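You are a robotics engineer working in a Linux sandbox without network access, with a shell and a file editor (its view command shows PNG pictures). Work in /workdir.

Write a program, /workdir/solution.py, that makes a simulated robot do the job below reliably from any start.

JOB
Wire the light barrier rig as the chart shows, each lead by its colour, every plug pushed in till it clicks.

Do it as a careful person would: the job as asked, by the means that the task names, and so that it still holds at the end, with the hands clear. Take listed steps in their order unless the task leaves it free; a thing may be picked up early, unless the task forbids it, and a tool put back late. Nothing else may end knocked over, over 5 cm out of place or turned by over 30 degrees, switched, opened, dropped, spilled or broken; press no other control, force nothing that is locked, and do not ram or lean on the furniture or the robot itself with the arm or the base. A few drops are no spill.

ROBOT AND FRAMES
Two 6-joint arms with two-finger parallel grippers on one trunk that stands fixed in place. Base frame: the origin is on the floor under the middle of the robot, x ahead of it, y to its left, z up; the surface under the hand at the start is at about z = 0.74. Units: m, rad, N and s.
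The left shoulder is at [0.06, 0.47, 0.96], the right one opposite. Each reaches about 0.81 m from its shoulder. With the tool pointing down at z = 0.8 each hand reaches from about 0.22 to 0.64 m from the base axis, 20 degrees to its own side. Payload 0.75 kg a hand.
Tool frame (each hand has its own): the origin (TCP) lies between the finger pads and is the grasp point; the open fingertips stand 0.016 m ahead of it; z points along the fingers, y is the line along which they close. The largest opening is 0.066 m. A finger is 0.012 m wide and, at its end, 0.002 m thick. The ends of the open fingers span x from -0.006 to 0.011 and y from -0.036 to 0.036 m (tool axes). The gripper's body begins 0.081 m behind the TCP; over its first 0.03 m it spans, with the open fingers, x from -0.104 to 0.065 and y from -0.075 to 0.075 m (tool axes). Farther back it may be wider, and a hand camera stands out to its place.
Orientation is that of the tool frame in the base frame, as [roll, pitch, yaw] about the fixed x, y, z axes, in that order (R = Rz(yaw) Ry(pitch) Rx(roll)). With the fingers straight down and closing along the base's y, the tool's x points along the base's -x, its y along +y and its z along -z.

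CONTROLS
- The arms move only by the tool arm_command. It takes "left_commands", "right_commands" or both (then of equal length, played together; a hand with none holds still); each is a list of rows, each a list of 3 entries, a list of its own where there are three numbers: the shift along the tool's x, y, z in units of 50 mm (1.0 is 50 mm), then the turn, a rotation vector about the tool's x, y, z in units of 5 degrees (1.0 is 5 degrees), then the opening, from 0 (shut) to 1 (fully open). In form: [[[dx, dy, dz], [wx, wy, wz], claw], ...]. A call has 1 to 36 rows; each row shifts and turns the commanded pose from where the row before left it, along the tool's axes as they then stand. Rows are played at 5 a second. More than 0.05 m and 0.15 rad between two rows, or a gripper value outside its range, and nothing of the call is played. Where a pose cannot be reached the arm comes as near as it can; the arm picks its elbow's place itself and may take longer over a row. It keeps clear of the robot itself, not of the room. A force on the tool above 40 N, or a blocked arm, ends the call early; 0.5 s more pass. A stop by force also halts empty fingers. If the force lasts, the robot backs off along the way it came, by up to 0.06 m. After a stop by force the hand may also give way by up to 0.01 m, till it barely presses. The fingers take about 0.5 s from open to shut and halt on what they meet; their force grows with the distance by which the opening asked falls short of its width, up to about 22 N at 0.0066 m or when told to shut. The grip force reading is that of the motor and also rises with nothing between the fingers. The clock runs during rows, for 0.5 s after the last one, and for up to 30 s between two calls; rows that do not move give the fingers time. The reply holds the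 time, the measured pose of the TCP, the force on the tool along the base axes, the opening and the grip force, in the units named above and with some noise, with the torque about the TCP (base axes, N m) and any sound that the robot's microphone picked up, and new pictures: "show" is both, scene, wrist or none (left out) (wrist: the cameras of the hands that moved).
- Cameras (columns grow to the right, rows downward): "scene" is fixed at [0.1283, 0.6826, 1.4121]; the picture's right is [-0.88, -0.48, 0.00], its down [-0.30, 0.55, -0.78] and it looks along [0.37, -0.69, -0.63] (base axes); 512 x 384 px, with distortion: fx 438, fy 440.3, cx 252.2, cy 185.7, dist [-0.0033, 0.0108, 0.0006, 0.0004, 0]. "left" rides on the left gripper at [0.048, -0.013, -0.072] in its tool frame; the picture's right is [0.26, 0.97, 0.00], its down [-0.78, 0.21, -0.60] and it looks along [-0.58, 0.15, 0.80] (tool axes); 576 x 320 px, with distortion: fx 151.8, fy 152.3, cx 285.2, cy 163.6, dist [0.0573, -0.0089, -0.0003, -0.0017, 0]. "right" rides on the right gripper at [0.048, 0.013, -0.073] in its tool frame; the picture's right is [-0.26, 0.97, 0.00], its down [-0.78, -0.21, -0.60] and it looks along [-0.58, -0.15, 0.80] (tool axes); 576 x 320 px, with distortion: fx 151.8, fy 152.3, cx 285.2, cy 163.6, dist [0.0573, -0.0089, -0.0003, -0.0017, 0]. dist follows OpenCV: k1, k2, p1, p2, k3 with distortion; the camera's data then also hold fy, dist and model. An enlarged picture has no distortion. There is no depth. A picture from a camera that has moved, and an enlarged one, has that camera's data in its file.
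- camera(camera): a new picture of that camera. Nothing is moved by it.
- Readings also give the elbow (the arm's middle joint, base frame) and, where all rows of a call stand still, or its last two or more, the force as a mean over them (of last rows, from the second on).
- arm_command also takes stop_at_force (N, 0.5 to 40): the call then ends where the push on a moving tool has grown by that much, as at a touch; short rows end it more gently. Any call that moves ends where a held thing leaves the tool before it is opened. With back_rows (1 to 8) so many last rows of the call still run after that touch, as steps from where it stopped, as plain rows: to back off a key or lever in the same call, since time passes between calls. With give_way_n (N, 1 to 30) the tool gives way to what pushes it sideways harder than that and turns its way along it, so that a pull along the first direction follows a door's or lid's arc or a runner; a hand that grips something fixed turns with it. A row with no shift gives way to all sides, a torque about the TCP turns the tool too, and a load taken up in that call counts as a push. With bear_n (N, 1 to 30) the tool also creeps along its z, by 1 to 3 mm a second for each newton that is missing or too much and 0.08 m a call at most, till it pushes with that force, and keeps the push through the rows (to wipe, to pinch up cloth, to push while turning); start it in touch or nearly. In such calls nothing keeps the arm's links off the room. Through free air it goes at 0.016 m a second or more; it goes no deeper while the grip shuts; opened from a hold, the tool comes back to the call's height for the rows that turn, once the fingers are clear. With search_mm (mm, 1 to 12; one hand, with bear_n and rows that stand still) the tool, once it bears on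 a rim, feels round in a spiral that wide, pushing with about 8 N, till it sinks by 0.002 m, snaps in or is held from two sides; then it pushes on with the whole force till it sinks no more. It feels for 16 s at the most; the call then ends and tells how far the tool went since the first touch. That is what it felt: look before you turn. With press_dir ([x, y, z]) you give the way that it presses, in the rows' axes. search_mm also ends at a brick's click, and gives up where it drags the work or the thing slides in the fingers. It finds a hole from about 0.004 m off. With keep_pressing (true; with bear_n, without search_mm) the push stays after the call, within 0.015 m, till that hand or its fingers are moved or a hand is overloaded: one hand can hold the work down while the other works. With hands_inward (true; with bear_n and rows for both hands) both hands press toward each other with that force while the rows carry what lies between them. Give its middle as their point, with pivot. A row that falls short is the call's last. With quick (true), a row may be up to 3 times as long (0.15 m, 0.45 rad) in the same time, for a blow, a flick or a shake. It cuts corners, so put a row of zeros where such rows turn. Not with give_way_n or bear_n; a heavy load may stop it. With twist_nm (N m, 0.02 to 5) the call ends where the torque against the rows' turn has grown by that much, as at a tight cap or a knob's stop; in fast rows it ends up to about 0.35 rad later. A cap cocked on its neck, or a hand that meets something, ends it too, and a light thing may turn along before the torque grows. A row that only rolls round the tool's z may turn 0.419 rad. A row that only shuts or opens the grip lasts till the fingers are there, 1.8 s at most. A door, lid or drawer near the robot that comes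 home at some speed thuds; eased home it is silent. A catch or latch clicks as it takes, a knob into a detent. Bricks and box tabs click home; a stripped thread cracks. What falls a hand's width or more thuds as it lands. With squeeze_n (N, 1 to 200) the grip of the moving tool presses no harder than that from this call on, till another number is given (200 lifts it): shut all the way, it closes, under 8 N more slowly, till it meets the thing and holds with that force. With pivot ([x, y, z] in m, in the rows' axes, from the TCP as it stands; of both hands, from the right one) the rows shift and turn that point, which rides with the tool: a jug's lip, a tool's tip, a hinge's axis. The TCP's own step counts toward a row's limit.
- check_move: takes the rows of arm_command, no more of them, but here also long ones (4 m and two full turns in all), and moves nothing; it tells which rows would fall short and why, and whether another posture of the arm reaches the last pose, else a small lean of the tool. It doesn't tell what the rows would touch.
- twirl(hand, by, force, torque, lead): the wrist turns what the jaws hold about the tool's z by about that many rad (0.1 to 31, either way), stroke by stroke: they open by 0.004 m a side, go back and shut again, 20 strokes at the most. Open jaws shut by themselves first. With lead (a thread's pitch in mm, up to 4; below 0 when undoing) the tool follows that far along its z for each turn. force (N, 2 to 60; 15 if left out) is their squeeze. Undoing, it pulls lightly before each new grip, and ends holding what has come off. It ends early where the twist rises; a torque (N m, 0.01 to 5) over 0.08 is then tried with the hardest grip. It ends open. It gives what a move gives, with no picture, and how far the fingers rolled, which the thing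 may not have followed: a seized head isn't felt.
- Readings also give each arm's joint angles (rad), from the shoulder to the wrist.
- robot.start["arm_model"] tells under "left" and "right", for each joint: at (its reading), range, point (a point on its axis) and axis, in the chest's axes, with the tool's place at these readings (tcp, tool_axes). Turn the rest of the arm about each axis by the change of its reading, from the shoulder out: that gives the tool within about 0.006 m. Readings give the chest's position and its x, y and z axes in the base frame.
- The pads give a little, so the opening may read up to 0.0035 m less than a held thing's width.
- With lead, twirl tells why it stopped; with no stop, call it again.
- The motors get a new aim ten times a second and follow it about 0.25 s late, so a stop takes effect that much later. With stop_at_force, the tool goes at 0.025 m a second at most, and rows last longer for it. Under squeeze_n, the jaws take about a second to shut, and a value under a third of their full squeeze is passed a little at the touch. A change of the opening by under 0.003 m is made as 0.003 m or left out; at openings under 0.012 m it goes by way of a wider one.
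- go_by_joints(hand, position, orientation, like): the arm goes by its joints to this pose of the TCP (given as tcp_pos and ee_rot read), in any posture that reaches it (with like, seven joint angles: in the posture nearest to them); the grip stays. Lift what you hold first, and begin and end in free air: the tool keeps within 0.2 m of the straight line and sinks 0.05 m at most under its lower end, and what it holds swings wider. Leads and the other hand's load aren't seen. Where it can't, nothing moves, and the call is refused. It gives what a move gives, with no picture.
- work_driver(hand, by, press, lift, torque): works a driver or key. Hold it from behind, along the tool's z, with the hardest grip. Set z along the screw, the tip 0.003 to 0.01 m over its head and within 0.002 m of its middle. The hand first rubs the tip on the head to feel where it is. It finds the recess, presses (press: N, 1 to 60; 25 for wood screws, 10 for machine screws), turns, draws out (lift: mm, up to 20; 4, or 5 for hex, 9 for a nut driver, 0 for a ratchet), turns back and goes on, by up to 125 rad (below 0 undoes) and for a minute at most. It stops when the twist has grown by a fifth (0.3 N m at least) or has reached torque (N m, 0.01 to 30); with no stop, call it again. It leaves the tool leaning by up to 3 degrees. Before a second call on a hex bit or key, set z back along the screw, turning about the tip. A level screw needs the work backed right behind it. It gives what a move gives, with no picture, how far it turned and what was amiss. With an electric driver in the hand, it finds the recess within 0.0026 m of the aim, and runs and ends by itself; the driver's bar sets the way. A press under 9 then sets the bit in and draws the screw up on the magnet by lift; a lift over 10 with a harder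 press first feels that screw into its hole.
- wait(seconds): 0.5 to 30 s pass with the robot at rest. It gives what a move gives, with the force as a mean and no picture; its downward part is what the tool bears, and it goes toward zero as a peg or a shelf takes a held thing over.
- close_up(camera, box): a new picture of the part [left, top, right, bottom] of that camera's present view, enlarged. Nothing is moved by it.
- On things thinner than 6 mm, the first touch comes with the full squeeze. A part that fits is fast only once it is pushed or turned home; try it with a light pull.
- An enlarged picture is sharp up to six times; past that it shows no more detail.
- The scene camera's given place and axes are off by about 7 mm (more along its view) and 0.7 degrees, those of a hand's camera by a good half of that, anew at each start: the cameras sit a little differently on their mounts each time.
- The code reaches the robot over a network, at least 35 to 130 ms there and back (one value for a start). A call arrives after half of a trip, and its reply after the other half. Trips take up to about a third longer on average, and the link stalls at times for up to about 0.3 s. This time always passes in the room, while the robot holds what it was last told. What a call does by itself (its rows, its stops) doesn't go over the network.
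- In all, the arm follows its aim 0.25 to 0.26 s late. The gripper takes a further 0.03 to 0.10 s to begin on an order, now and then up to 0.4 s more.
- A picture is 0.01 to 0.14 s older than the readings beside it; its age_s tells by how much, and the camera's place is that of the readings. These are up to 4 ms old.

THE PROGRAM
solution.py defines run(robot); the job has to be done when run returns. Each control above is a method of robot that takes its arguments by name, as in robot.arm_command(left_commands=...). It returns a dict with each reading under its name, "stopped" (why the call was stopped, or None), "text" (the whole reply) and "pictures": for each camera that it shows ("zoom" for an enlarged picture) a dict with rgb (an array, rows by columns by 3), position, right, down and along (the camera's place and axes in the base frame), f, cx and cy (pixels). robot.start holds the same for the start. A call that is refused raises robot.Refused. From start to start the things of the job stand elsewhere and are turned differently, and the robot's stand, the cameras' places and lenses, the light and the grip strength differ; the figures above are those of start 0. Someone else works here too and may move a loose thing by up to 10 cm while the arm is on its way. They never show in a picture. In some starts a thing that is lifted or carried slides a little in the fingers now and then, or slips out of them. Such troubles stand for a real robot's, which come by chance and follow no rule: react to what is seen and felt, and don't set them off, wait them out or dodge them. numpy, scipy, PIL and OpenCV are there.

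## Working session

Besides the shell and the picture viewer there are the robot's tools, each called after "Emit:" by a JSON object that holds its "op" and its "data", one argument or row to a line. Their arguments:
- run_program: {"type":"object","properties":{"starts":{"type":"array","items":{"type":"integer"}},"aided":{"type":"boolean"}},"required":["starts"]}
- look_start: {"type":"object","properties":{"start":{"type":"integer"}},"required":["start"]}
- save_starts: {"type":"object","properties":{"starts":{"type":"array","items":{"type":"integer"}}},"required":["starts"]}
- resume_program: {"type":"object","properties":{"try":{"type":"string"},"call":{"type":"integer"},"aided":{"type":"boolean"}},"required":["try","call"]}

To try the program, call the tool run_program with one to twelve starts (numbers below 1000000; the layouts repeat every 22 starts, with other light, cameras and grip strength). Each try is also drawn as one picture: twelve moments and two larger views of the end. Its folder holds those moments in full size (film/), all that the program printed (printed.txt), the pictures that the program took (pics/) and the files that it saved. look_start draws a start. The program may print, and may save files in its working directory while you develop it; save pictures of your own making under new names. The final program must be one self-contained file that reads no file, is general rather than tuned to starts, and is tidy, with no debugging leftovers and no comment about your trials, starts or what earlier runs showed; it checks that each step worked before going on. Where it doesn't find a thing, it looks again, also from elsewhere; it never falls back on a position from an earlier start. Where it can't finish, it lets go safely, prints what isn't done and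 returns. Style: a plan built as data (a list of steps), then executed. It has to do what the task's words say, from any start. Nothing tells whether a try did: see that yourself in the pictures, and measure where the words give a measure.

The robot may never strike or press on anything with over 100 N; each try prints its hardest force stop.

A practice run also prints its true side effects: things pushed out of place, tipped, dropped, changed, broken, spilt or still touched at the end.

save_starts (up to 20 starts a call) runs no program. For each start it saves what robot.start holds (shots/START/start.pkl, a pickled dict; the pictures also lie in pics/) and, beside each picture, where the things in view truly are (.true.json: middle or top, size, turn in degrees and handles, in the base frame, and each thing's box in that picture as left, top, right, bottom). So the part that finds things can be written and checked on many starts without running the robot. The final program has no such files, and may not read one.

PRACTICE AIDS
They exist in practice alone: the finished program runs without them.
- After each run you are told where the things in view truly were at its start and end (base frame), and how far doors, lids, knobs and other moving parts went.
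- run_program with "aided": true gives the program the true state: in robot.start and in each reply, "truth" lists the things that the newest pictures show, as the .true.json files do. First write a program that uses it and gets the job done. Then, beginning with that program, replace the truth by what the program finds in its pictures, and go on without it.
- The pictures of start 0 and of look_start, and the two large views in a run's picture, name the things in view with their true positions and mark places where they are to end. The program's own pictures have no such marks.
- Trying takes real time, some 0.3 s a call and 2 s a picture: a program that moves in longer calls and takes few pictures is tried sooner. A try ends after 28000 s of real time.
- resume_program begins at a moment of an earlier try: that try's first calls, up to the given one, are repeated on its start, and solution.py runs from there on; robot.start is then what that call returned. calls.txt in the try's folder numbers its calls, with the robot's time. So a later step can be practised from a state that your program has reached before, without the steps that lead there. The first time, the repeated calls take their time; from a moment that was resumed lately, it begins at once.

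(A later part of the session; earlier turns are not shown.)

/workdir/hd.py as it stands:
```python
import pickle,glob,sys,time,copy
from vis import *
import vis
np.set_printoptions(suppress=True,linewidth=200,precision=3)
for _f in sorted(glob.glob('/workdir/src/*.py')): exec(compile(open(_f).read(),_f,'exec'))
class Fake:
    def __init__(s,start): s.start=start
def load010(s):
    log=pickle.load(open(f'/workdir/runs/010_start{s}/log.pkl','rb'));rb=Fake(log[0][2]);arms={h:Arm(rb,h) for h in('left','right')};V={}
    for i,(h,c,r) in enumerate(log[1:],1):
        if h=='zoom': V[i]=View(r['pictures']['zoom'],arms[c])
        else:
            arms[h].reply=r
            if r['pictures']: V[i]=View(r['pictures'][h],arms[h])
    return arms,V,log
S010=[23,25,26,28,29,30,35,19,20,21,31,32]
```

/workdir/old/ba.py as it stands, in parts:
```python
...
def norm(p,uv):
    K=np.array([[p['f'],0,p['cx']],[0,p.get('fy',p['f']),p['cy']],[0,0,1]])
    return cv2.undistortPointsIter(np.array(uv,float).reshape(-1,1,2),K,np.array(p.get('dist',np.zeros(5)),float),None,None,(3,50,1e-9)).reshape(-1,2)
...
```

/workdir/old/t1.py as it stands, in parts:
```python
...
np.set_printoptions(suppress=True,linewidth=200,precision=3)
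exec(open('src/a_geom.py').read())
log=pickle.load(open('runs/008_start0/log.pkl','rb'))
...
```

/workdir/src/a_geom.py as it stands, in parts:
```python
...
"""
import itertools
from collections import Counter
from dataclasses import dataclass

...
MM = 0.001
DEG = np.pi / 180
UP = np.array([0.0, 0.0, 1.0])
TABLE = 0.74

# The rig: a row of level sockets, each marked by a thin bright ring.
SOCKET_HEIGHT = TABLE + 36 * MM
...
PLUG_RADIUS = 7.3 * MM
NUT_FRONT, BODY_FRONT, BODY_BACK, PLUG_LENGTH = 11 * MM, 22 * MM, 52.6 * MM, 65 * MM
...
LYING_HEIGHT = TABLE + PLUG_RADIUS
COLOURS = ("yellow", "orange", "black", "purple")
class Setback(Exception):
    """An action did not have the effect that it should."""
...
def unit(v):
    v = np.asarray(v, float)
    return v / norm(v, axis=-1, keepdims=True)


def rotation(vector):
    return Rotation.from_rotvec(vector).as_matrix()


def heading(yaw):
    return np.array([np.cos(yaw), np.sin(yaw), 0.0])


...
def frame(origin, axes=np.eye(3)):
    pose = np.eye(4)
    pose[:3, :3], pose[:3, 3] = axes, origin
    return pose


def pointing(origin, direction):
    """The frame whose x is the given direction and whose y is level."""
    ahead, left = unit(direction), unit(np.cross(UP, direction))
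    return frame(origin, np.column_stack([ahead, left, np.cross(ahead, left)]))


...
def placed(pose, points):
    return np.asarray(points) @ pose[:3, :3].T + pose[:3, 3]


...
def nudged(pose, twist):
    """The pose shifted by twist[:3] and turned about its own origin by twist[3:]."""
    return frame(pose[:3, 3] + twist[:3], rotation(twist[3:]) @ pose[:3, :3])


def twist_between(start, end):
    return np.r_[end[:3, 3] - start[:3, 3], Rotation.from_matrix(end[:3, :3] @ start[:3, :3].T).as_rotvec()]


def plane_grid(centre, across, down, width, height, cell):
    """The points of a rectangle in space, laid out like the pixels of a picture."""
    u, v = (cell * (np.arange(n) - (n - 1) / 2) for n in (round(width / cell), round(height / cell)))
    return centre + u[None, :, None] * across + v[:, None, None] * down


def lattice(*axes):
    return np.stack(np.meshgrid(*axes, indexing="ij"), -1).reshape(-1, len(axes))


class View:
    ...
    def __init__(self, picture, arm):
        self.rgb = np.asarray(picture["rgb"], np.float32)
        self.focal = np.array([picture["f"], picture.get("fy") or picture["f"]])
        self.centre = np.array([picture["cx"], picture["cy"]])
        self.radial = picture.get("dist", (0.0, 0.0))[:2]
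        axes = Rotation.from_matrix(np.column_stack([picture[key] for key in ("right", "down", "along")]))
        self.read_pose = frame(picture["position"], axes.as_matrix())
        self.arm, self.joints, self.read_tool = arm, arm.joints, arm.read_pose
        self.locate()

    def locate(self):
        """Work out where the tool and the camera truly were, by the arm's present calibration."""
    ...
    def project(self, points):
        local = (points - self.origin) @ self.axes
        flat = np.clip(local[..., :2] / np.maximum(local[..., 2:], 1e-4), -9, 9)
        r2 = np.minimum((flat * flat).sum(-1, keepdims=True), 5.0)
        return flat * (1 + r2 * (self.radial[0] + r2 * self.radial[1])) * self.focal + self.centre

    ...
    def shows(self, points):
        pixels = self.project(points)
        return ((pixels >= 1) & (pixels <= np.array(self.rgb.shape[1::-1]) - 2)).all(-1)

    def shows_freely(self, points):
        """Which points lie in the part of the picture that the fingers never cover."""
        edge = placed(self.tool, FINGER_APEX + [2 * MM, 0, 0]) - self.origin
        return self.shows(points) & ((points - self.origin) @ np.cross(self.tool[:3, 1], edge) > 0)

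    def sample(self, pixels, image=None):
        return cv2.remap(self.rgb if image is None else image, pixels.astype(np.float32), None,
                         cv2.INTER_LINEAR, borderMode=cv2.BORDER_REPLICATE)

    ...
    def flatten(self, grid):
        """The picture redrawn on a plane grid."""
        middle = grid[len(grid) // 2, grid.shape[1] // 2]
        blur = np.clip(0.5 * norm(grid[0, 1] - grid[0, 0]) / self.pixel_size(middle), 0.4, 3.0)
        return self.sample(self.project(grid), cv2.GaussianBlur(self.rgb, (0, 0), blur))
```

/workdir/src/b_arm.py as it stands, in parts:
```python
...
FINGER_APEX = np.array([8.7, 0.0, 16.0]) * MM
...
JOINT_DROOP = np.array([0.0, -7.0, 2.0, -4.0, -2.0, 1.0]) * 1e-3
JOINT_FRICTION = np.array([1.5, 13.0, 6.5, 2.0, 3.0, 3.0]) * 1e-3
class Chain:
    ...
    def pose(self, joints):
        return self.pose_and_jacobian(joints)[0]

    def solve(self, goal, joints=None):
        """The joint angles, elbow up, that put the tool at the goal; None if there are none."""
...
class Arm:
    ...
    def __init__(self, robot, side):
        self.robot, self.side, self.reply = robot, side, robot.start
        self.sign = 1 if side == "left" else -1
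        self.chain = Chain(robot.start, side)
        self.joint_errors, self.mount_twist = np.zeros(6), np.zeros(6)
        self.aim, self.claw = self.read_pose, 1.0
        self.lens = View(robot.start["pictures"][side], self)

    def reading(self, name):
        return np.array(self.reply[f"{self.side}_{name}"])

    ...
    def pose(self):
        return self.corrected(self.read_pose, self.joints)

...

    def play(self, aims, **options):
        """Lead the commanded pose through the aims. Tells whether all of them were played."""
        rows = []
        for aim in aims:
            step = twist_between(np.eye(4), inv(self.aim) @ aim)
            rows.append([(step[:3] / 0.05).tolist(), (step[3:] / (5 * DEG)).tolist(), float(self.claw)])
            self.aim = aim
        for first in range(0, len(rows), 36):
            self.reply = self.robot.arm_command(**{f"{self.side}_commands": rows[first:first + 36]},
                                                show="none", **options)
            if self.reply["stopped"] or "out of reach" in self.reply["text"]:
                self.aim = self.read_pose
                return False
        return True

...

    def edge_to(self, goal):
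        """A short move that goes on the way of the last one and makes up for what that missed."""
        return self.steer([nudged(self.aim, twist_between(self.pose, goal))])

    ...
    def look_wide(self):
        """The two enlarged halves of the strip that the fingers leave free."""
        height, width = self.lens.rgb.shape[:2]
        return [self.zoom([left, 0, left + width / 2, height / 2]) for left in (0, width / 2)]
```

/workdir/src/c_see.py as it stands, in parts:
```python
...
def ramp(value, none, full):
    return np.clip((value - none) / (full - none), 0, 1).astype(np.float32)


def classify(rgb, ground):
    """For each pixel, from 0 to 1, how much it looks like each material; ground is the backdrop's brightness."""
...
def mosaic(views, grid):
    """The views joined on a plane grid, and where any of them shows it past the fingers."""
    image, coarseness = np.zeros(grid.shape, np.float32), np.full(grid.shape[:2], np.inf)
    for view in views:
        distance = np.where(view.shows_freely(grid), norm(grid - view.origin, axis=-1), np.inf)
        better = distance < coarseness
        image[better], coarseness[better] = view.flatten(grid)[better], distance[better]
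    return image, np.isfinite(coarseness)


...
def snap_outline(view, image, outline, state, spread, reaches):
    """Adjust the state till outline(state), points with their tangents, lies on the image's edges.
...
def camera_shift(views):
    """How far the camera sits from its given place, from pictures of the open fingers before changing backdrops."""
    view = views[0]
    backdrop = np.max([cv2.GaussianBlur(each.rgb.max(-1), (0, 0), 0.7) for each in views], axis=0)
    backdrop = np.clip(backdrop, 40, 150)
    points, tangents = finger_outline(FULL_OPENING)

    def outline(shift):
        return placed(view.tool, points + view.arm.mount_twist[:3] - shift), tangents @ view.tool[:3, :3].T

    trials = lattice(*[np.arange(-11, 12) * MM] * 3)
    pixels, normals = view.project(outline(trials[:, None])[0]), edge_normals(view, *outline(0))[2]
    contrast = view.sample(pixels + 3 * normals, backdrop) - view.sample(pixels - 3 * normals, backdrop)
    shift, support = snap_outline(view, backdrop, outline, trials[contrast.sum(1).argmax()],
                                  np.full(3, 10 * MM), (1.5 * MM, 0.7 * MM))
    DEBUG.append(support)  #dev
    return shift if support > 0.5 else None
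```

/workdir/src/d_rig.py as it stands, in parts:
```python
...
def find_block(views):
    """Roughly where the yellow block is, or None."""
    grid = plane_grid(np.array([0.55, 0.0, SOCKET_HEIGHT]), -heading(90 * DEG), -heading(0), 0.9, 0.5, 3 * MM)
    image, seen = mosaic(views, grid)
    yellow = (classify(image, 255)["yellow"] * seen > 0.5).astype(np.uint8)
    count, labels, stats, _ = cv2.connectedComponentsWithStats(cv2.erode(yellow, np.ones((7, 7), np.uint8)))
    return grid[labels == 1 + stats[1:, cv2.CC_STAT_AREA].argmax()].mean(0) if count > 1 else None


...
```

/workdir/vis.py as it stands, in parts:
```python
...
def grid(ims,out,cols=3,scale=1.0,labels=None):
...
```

```bash
cd /workdir; python - <<'E'
import re
def sub(f,a,b):
    s=open(f).read();assert a in s,(f,a);open(f,'w').write(s.replace(a,b))
sub('src/a_geom.py','''        self.rgb = np.asarray(picture["rgb"], np.float32)''','''        self.rgb = (picture["rgb"] * arm.colour_gain).astype(np.float32)''')
sub('src/a_geom.py','''        self.locate()

    def locate''','''        self.opening = arm.reading("opening")
        self.locate()

    def locate''')
sub('src/a_geom.py','''    def shows_freely(self, points):
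        """Which points lie in the part of the picture that the fingers never cover."""
        edge = placed(self.tool, FINGER_APEX + [2 * MM, 0, 0]) - self.origin
        return self.shows(points) & ((points - self.origin) @ np.cross(self.tool[:3, 1], edge) > 0)
''','''    def shows_freely(self, points, margin=1.5 * MM):
        """Which points are in the picture and not behind one of the hand's own fingers."""
        eye = placed(inv(self.tool), self.origin) - FINGER_APEX
        rays, free = (points - self.origin) @ self.tool[:3, :3], self.shows(points)
        for back in np.arange(0, 61, 12) * MM:
            share = (-back - eye[2]) / np.maximum(rays[..., 2], 1e-6)
            x, y = eye[0] + share * rays[..., 0], eye[1] + share * rays[..., 1]
            free &= (share > 1) | (x > 0.3 * back + margin) | (abs(y) < self.opening / 2 + 0.1 * back - margin)
        return free
''')
sub('src/b_arm.py','''        self.aim, self.claw = self.read_pose, 1.0''','''        self.aim, self.claw, self.colour_gain = self.read_pose, 1.0, np.ones(3)
        self.heard = []''')
s=open('src/b_arm.py').read()
a=s.index('    def play(');b=s.index('    def edge_to')
s=s[:a]+'''    def rows(self, aims):
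        """The command rows that lead the commanded pose through the aims."""
        rows = []
        for start, end in zip([self.aim] + aims, aims):
            twist = twist_between(np.eye(4), inv(start) @ end)
            count = int(max(norm(twist[:3]) / 0.045, norm(twist[3:]) / 0.145)) + 1
            shift, turn = twist[:3] / count, twist[3:] / count
            rows += [[(rotation(-i * turn) @ shift / 0.05).tolist(), (turn / (5 * DEG)).tolist(), float(self.claw)]
                     for i in range(count)]
        return rows

    def steer(self, aims, **options):
        """Play the rows for the aims, and tell whether all of them were played."""
        rows = self.rows(aims)
        for first in range(0, len(rows), 36):
            self.reply = self.robot.arm_command(**{f"{self.side}_commands": rows[first:first + 36]},
                                                show="none", **options)
            self.heard += re.findall(r"\\w+", str(self.reply.get("heard", "")))
            if self.reply["stopped"] or "out of reach" in self.reply["text"]:
                self.aim = self.read_pose
                return False
        self.aim = aims[-1]
        return True

    def route(self, goals, stride):
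        """Aims on straight lines through the goals, leading each joint by what its friction takes."""
        joints, aims = self.joints, []
        for goal in goals:
            first, last = joints, self.chain.solve(goal)
            if last is None:
                raise Setback(f"the {self.side} hand cannot reach that far")
            last = last - self.joint_errors
            start, end = self.chain.pose(first)[:3, 3], self.chain.pose(last)[:3, 3]
            count = int(max(norm(end - start) / stride, abs(last - first).max() / 0.12)) + 1
            for share in np.arange(1, count + 1) / count:
                between = first + share * (last - first)
                on_line = self.chain.solve(frame(start + share * (end - start), self.chain.pose(between)[:3, :3]), between)
                before, joints = joints, between if on_line is None else on_line
                aims.append(self.chain.pose(joints + JOINT_DROOP + JOINT_FRICTION * np.tanh((joints - before) / 0.002)))
        return aims

    def move(self, *goals, stride=30 * MM):
        if not self.steer(self.route(goals, stride)):
            raise Setback(f"the {self.side} arm was held up: {self.reply['stopped'] or 'out of reach'}")

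    def may_move(self, *goals):
        """Whether the robot would go through the goals without meeting its own body."""
        aims, rows = [self.aim] + self.route(goals, 30 * MM)[::-3][::-1], []
        for start, end in zip(aims, aims[1:]):
            twist = twist_between(np.eye(4), inv(start) @ end)
            rows.append([(twist[:3] / 0.05).tolist(), (twist[3:] / (5 * DEG)).tolist(), 0.5])
        return "fall short" not in self.robot.check_move(**{f"{self.side}_commands": rows})["text"]

'''+s[b:]
open('src/b_arm.py','w').write(s)
sub('src/a_geom.py','import itertools\n','import itertools\nimport re\n')
sub('src/c_see.py','np.arange(-11, 12) * MM','np.arange(-16, 16.1, 1.25) * MM')
sub('src/c_see.py','''    """The views joined on a plane grid, and where any of them shows it past the fingers."""
    image, coarseness = np.zeros(grid.shape, np.float32), np.full(grid.shape[:2], np.inf)
    for view in views:
        distance = np.where(view.shows_freely(grid), norm(grid - view.origin, axis=-1), np.inf)
        better = distance < coarseness
        image[better], coarseness[better] = view.flatten(grid)[better], distance[better]
    return image, np.isfinite(coarseness)
''','''    """The views joined on a plane grid, which cells they show, and from where each cell was seen."""
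    image, eyes = np.zeros((2, *grid.shape), np.float32)
    nearest = np.full(grid.shape[:2], np.inf)
    for view in views:
        distance = np.where(view.shows_freely(grid), norm(grid - view.origin, axis=-1), np.inf)
        better = distance < nearest
        image[better], eyes[better], nearest[better] = view.flatten(grid)[better], view.origin, distance[better]
    return image, np.isfinite(nearest), eyes


def balance_colours(arm):
    """Set the camera's gains so that the mat, which fills most of its view, has its proper colour."""
    pixels = np.vstack([view.rgb[::4, ::4].reshape(-1, 3) for view in arm.look_wide()])
    mat = pixels[classify(pixels, 255)["mat"] > 0.1]
    if len(mat) > 0.1 * len(pixels):
        arm.colour_gain = arm.colour_gain * MAT_COLOUR / np.median(mat, axis=0)
''')
sub('src/d_rig.py','image, seen = mosaic','image, seen, _ = mosaic')
sub('src/a_geom.py','TABLE = 0.74\n','TABLE = 0.74\nMAT_COLOUR = np.array([106.0, 140.0, 122.0])\n')
E
cat > src/e_plugs.py <<'E'

# --------------------------------------------------------------------------------- the plugs
# A plug's pose has its origin at the tip and its x along the way that the plug points.

class Map:
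    """A patch of the table seen from above, with what each spot of it looks like."""

    def __init__(self, views, pose, length, width, cell):
        self.pose, self.cell = pose, cell
        self.grid = plane_grid(pose[:3, 3], pose[:3, 0], pose[:3, 1], length, width, cell)
        image, self.seen, self.eyes = mosaic(views, self.grid)
        self.image = image  #dev
        mat = classify(image, 255)["mat"] * self.seen
        window = (int(0.08 / cell),) * 2
        ground = (cv2.blur(image[..., 1] * mat, window) + 0.01 * MAT_COLOUR[1]) / (cv2.blur(mat, window) + 0.01)
        self.kinds = {name: likeness * self.seen for name, likeness in classify(image, ground).items()}

    def share(self, kinds, points):
        """How much of the table at these points looks like one of the kinds."""
        cells = placed(inv(self.pose), points)[None, :, :2] / self.cell + (np.array(self.seen.shape[::-1]) - 1) / 2
        return sum(cv2.remap(self.kinds[kind], cells.astype(np.float32), None, cv2.INTER_LINEAR).mean()
                   for kind in kinds)

    def plugs(self, colour):
        """The poses of what looks like a plug of that colour, the likeliest first."""
        span = np.arange(-int(30 * MM / self.cell), int(30 * MM / self.cell) + 1) * self.cell
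        x, y = np.meshgrid(span, span)
        middle, turns, scores = (BODY_FRONT + BODY_BACK) / 2, np.arange(0, 360, 7.5) * DEG, []
        for turn in turns:
            back, aside = middle - x * np.cos(turn) - y * np.sin(turn), abs(y * np.cos(turn) - x * np.sin(turn))

            def patch(first, last, inner, outer):
                inside = np.minimum.reduce([back - first, last - back, aside - inner, outer - aside])
                weights = ramp(inside, -self.cell / 2, self.cell / 2)
                return weights / weights.sum()

            body = patch(BODY_FRONT, BODY_BACK, -1, PLUG_RADIUS - MM)
            flanks = patch(BODY_FRONT, BODY_BACK, PLUG_RADIUS + 2 * MM, PLUG_RADIUS + 6 * MM)
            nut = patch(NUT_FRONT, BODY_FRONT - MM, -1, PLUG_RADIUS - 2 * MM)
            scores.append(cv2.filter2D(self.kinds[colour], -1, body - 0.7 * flanks - 0.3 * nut)
                          + 0.4 * cv2.filter2D(self.kinds["bright"], -1, nut))
        best, score, found = np.argmax(scores, axis=0), np.max(scores, axis=0), []
        while score.max() > 0.55 and len(found) < 4:
            cell = np.unravel_index(score.argmax(), score.shape)
            DEBUG.append(score.max())  #dev
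            direction = self.pose[:3, :3] @ heading(turns[best[cell]])
            found.append(pointing(self.grid[cell] + middle * direction, direction))
            local = placed(inv(found[-1]), self.grid)
            score[(abs(local[..., 0] + middle) < 25 * MM) & (abs(local[..., 1]) < 11 * MM)] = 0
        DEBUG.append(-score.max())  #dev
        return found


def on_plug(pose, eye, back, share):
    """Points on the plug's mantle, so far back from the tip and so far round toward the contour seen from eye."""
    local = placed(inv(pose), eye)
    angle = np.arctan2(local[2], local[1]) + share * np.arccos(PLUG_RADIUS / norm(local[1:]))
    return placed(pose, np.column_stack([-back, PLUG_RADIUS * np.cos(angle), PLUG_RADIUS * np.sin(angle)]))


def fit_plug(view, guess, colour, spread):
    """The pose of the plug near the guess, or None if there is none.

    spread is how far it may be off: along, aside and up (mm), in pitch and in yaw (degrees).
    """
    spread = np.multiply(spread, [MM, MM, MM, DEG, DEG])
    pivot = frame([-(BODY_FRONT + BODY_BACK) / 2, 0, 0])
    mat = classify(view.rgb, 255)["mat"] * ramp(view.rgb[..., 1], 60, 80) > 0.5
    kinds = classify(cv2.GaussianBlur(view.rgb, (0, 0), 2), np.median(np.r_[view.rgb[mat, 1], MAT_COLOUR[1]]))

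    def posed(state):
        return guess @ nudged(pivot, np.insert(state, 3, 0)) @ inv(pivot)

    def look(kind, states, backs, shares, outward=0.0):
        back, share = lattice(np.multiply(backs, MM), shares).T

        def spots(state):
            return on_plug(posed(state), view.origin, back, share) * (1 + outward) \\
                - outward * placed(posed(state), back[:, None] * [-1, 0, 0])

        motions = np.array([spots(step) - spots(-step) for step in np.diag(spread)]) / 2
        pixels = view.project(spots(0 * spread) + np.tensordot(states / spread, motions, 1))
        return view.sample(pixels, kinds[kind]).mean(1)

    def likeness(states):
        body = look(colour, states, (23.5, 26, 32, 40, 46, 50), (-0.6, -0.3, 0, 0.3, 0.6))
        nut = [(12.5, 15, 18, 20.5), (-0.4, -0.2, 0, 0.2, 0.4)]
        flanks = look(colour, states, (26, 34, 42, 46, 50), (-1, 1), outward=0.25)
        return body - 0.5 * flanks + 0.5 * (look("bright", states, *nut) - look(colour, states, *nut))

    steps = [np.arange(-int(2.5 * size / step), int(2.5 * size / step) + 1) * step
             for size, step in zip(spread, [1.5 * MM, 1.5 * MM, 3 * MM, 8 * DEG, 5 * DEG])]
    trials = lattice(*steps)
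    state = trials[(likeness(trials) - 0.02 * ((trials / spread) ** 2).sum(1)).argmax()]

    sides = lattice(np.linspace(NUT_FRONT + 1.5 * MM, BODY_BACK - 3 * MM, 22), [-1, 1])
    back, share = np.vstack([sides, lattice([NUT_FRONT, BODY_FRONT], np.linspace(-0.75, 0.75, 11))]).T
    free = view.shows_freely(on_plug(posed(state), view.origin, back, share), margin=0)
    back, share = back[free], share[free]
    if len(back) < 20:
        return None

    def outline(trial):
        points, lengthwise = on_plug(posed(trial), view.origin, back, share), abs(share) == 1
        further = on_plug(posed(trial), view.origin, back + MM * lengthwise, share + 0.01 * ~lengthwise)
        return points, unit(further - points)

    state, support = snap_outline(view, view.rgb, outline, state, spread, np.array([2, 1.2, 0.6, 0.4]) * MM)
    DEBUG.append((view, outline(state)[0], state, support, likeness(state[None])[0]))  #dev
    return posed(state) if support > 0.45 and likeness(state[None])[0] > 0.5 else None

E
cat > t2.py <<'E'
from hd import *
np.set_printoptions(precision=1)
ims=[]
for s in S010:
    arms,V,log=load010(s)
    for h,o in (('left',0),('right',20)):
        a=arms[h];a.look_wide=lambda:[V[9+o],V[10+o]];balance_colours(a)
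        a.mount_twist[:3]=camera_shift([V[k+o] for k in (2,8,11,15,19)])
    for v in V.values(): v.rgb*=v.arm.colour_gain;v.locate()
    t=time.time();m=Map([V[k] for k in (3,4,9,10,23,24,29,30)],frame([.35,0,LYING_HEIGHT]),.44,1.1,1.5*MM);t1=time.time()-t
    im=np.clip(m.image,0,255).astype(np.uint8).copy();out=[]
    for c in COLOURS:
        DEBUG.clear()
        for p in m.plugs(c):
            u=(placed(inv(m.pose),placed(p,[[-.065,0,0],[0.01,0,0]]))[:,:2]/m.cell+(np.array(m.seen.shape[::-1])-1)/2).astype(int)
            cv2.arrowedLine(im,tuple(map(int,u[0])),tuple(map(int,u[1])),(255,0,0),1)
        out.append((np.array(DEBUG)*100).astype(int).tolist())
    print(s,out,'%.1f %.1f'%(t1,time.time()-t),arms['left'].colour_gain*100,arms['right'].colour_gain*100);ims.append(im)
vis.grid(ims,'v/a.png',6,0.95)
E
python t2.py
```

```text
Traceback (most recent call last):
  File "/workdir/t2.py", line 1, in <module>
    from hd import *
  File "/workdir/hd.py", line 5, in <module>
    for _f in sorted(glob.glob('/workdir/src/*.py')): exec(compile(open(_f).read(),_f,'exec'))
                                                           ~~~~~~~^^^^^^^^^^^^^^^^^^^^^^^^^^^
  File "/workdir/src/e_plugs.py", line 78
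    return on_plug(posed(state), view.origin, back, share) * (1 + outward) \\
                                                                            ^
SyntaxError: unexpected character after line continuation character
```

View /workdir/v/a.png

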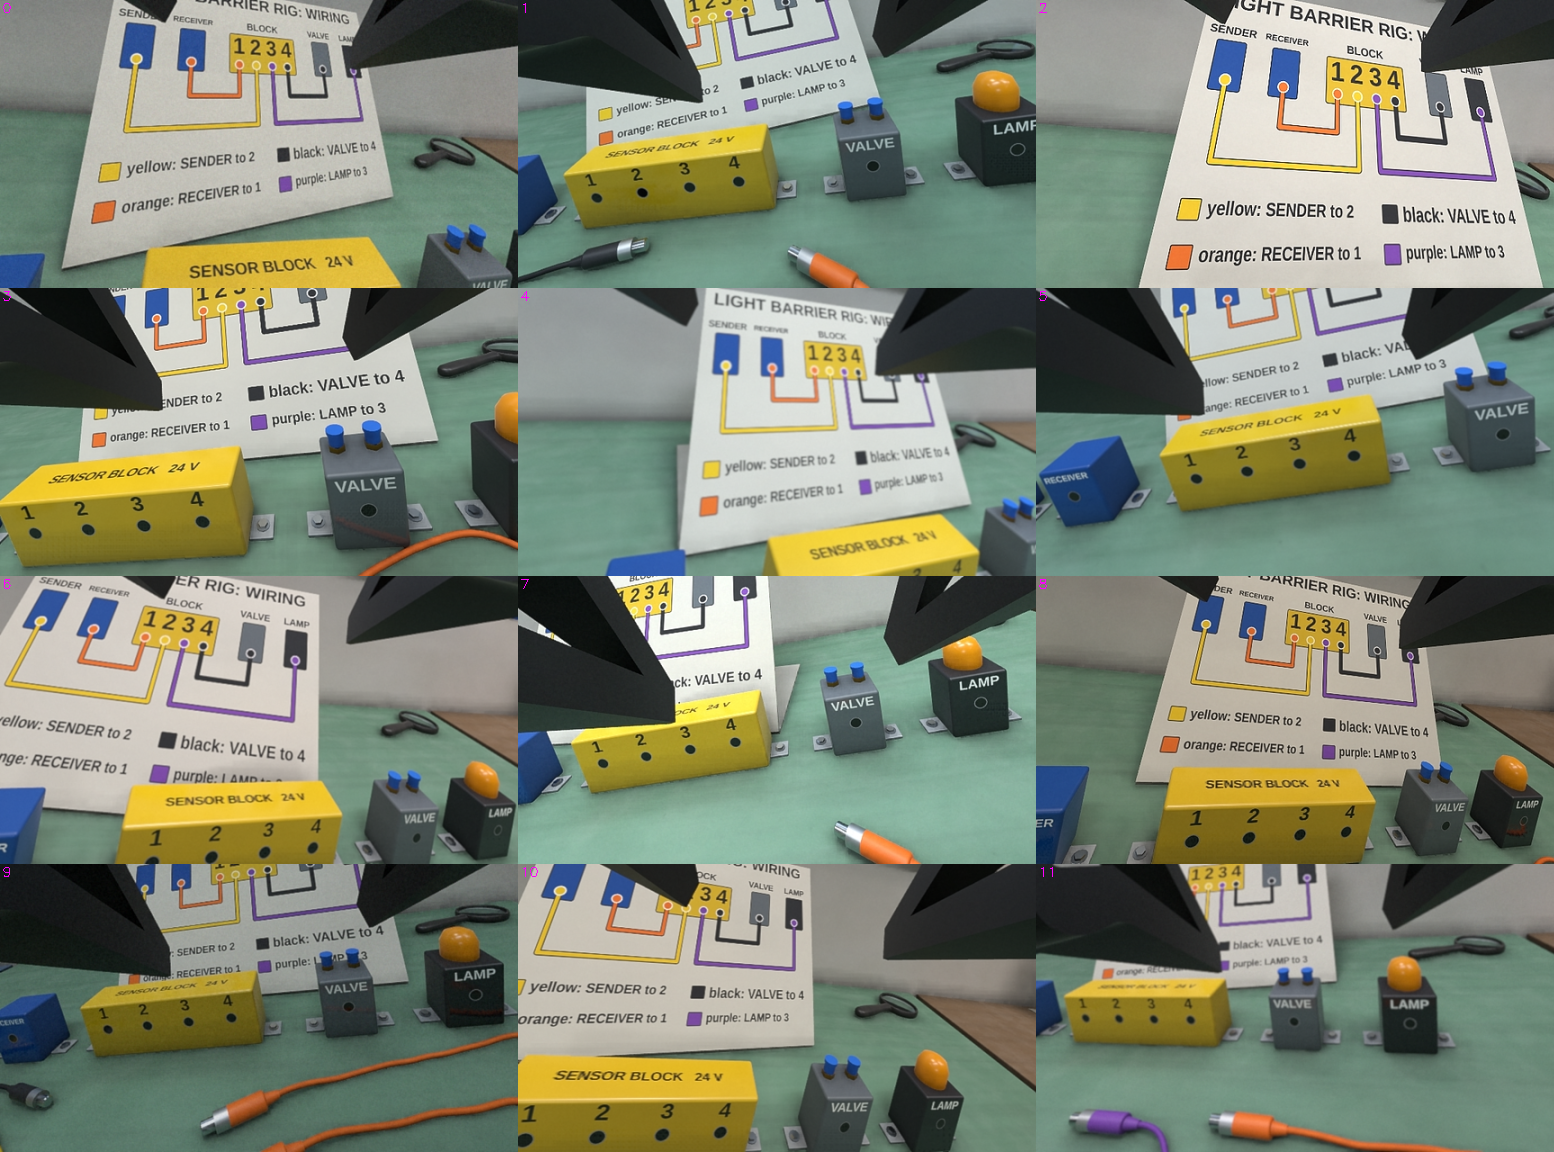

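```bash
cd /workdir; cat > ed.py <<'E'
def sub(f,a,b,n=1):
    f='/workdir/src/'+f+'.py' if '.' not in f else f
    s=open(f).read();assert s.count(a)>=1 and (n==0 or s.count(a)==n),(f,a,s.count(a));open(f,'w').write(s.replace(a,b))
def cut(f,a,b,new):
    f='/workdir/src/'+f+'.py';s=open(f).read();i=s.index(a);j=s.index(b,i+1) if b else len(s);open(f,'w').write(s[:i]+new+s[j:])
E
python - <<'E'
from ed import *
cut('e_plugs','        def spots(state):','        motions =','''        def spots(state):
            return on_plug(posed(state), view.origin, back, share, radius)

''')
sub('e_plugs','shares, outward=0.0)','shares, radius=PLUG_RADIUS)')
sub('e_plugs','outward=0.25','PLUG_RADIUS + 2 * MM')
sub('e_plugs','def on_plug(pose, eye, back, share):','def on_plug(pose, eye, back, share, radius=PLUG_RADIUS):')
sub('e_plugs','PLUG_RADIUS * np.cos(angle), PLUG_RADIUS * np.sin(angle)','radius * np.cos(angle), radius * np.sin(angle)')
E
rm v/a.png; python t2.py
```

```text
23 [[135, 134, 88, 84, -81], [134, 133, 90, 60, -59], [124, 117, 91, 89, -88], [132, 128, 57, -40]] 0.3 3.3 [107.1 110.2 109.9] [97.2 94.6 91.7]
25 [[138, 135, 86, 82, -81], [134, 134, 72, 70, -70], [126, 118, 92, 90, -90], [137, 137, 60, 59, -40]] 0.2 3.2 [93.  96.6 96.1] [97.2 97.9 96.8]
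26 [[133, 133, 94, 84, -83], [135, 135, 55, -53], [118, 117, 116, 87, -83], [136, 135, 59, 55, -40]] 0.3 3.2 [89.8 89.7 85.9] [92.2 91.5 87.1]
28 [[136, 134, 99, 91, -69], [127, 120, 55, -54], [115, 111, 104, 101, -100], [135, 122, 55, -54]] 0.3 3.2 [88.3 93.3 91.7] [77.4 78.7 76.7]
29 [[136, 135, 82, 73, -72], [135, 134, 61, 58, -50], [125, 122, 105, 100, -95], [136, 136, 76, 73, -62]] 0.3 3.1 [112.8 120.7 124.5] [121.8 119.7 118.4]
30 [[137, 136, 89, 82, -77], [135, 134, 71, 70, -40], [133, 119, 115, 114, -103], [134, 133, 70, 57, -54]] 0.3 3.3 [100.  104.5 106.1] [ 96.4 100.   98.4]
35 [[137, 134, 84, 82, -66], [134, 112, 66, 65, -40], [115, 115, 102, 97, -94], [136, 100, 66, 64, -59]] 0.3 3.3 [ 97.2 100.7 101.7] [93.8 92.7 90.4]
19 [[137, 133, 86, 82, -74], [134, 132, 100, 77, -71], [119, 110, 100, 90, -82], [137, 137, 62, 57, -42]] 0.3 3.2 [111.6 111.1 108.9] [96.4 98.6 98.4]
20 [[137, 136, 97, 90, -72], [134, 132, 78, 60, -58], [124, 120, 117, 102, -94], [136, 135, 57, -53]] 0.3 3.3 [108.2 108.5 107. ] [88.3 94.  95.3]
21 [[136, 133, 91, 87, -85], [134, 94, 82, 74, -74], [124, 121, 92, 91, -69], [137, 130, 72, 64, -58]] 0.3 3.2 [105.  101.4  98.4] [93.8 94.  91.7]
31 [[137, 136, 87, 87, -80], [135, 135, 83, 58, -58], [116, 110, 99, 99, -95], [134, 124, -54]] 0.3 3.3 [107.1 107.7 107. ] [ 91.4  99.3 100.8]
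32 [[136, 136, 87, 83, -81], [136, 134, 60, 57, -49], [119, 112, 91, 88, -86], [135, 135, 60, 56, -40]] 0.3 3.3 [108.2 108.5 108. ] [111.6 112.  111.9]
```

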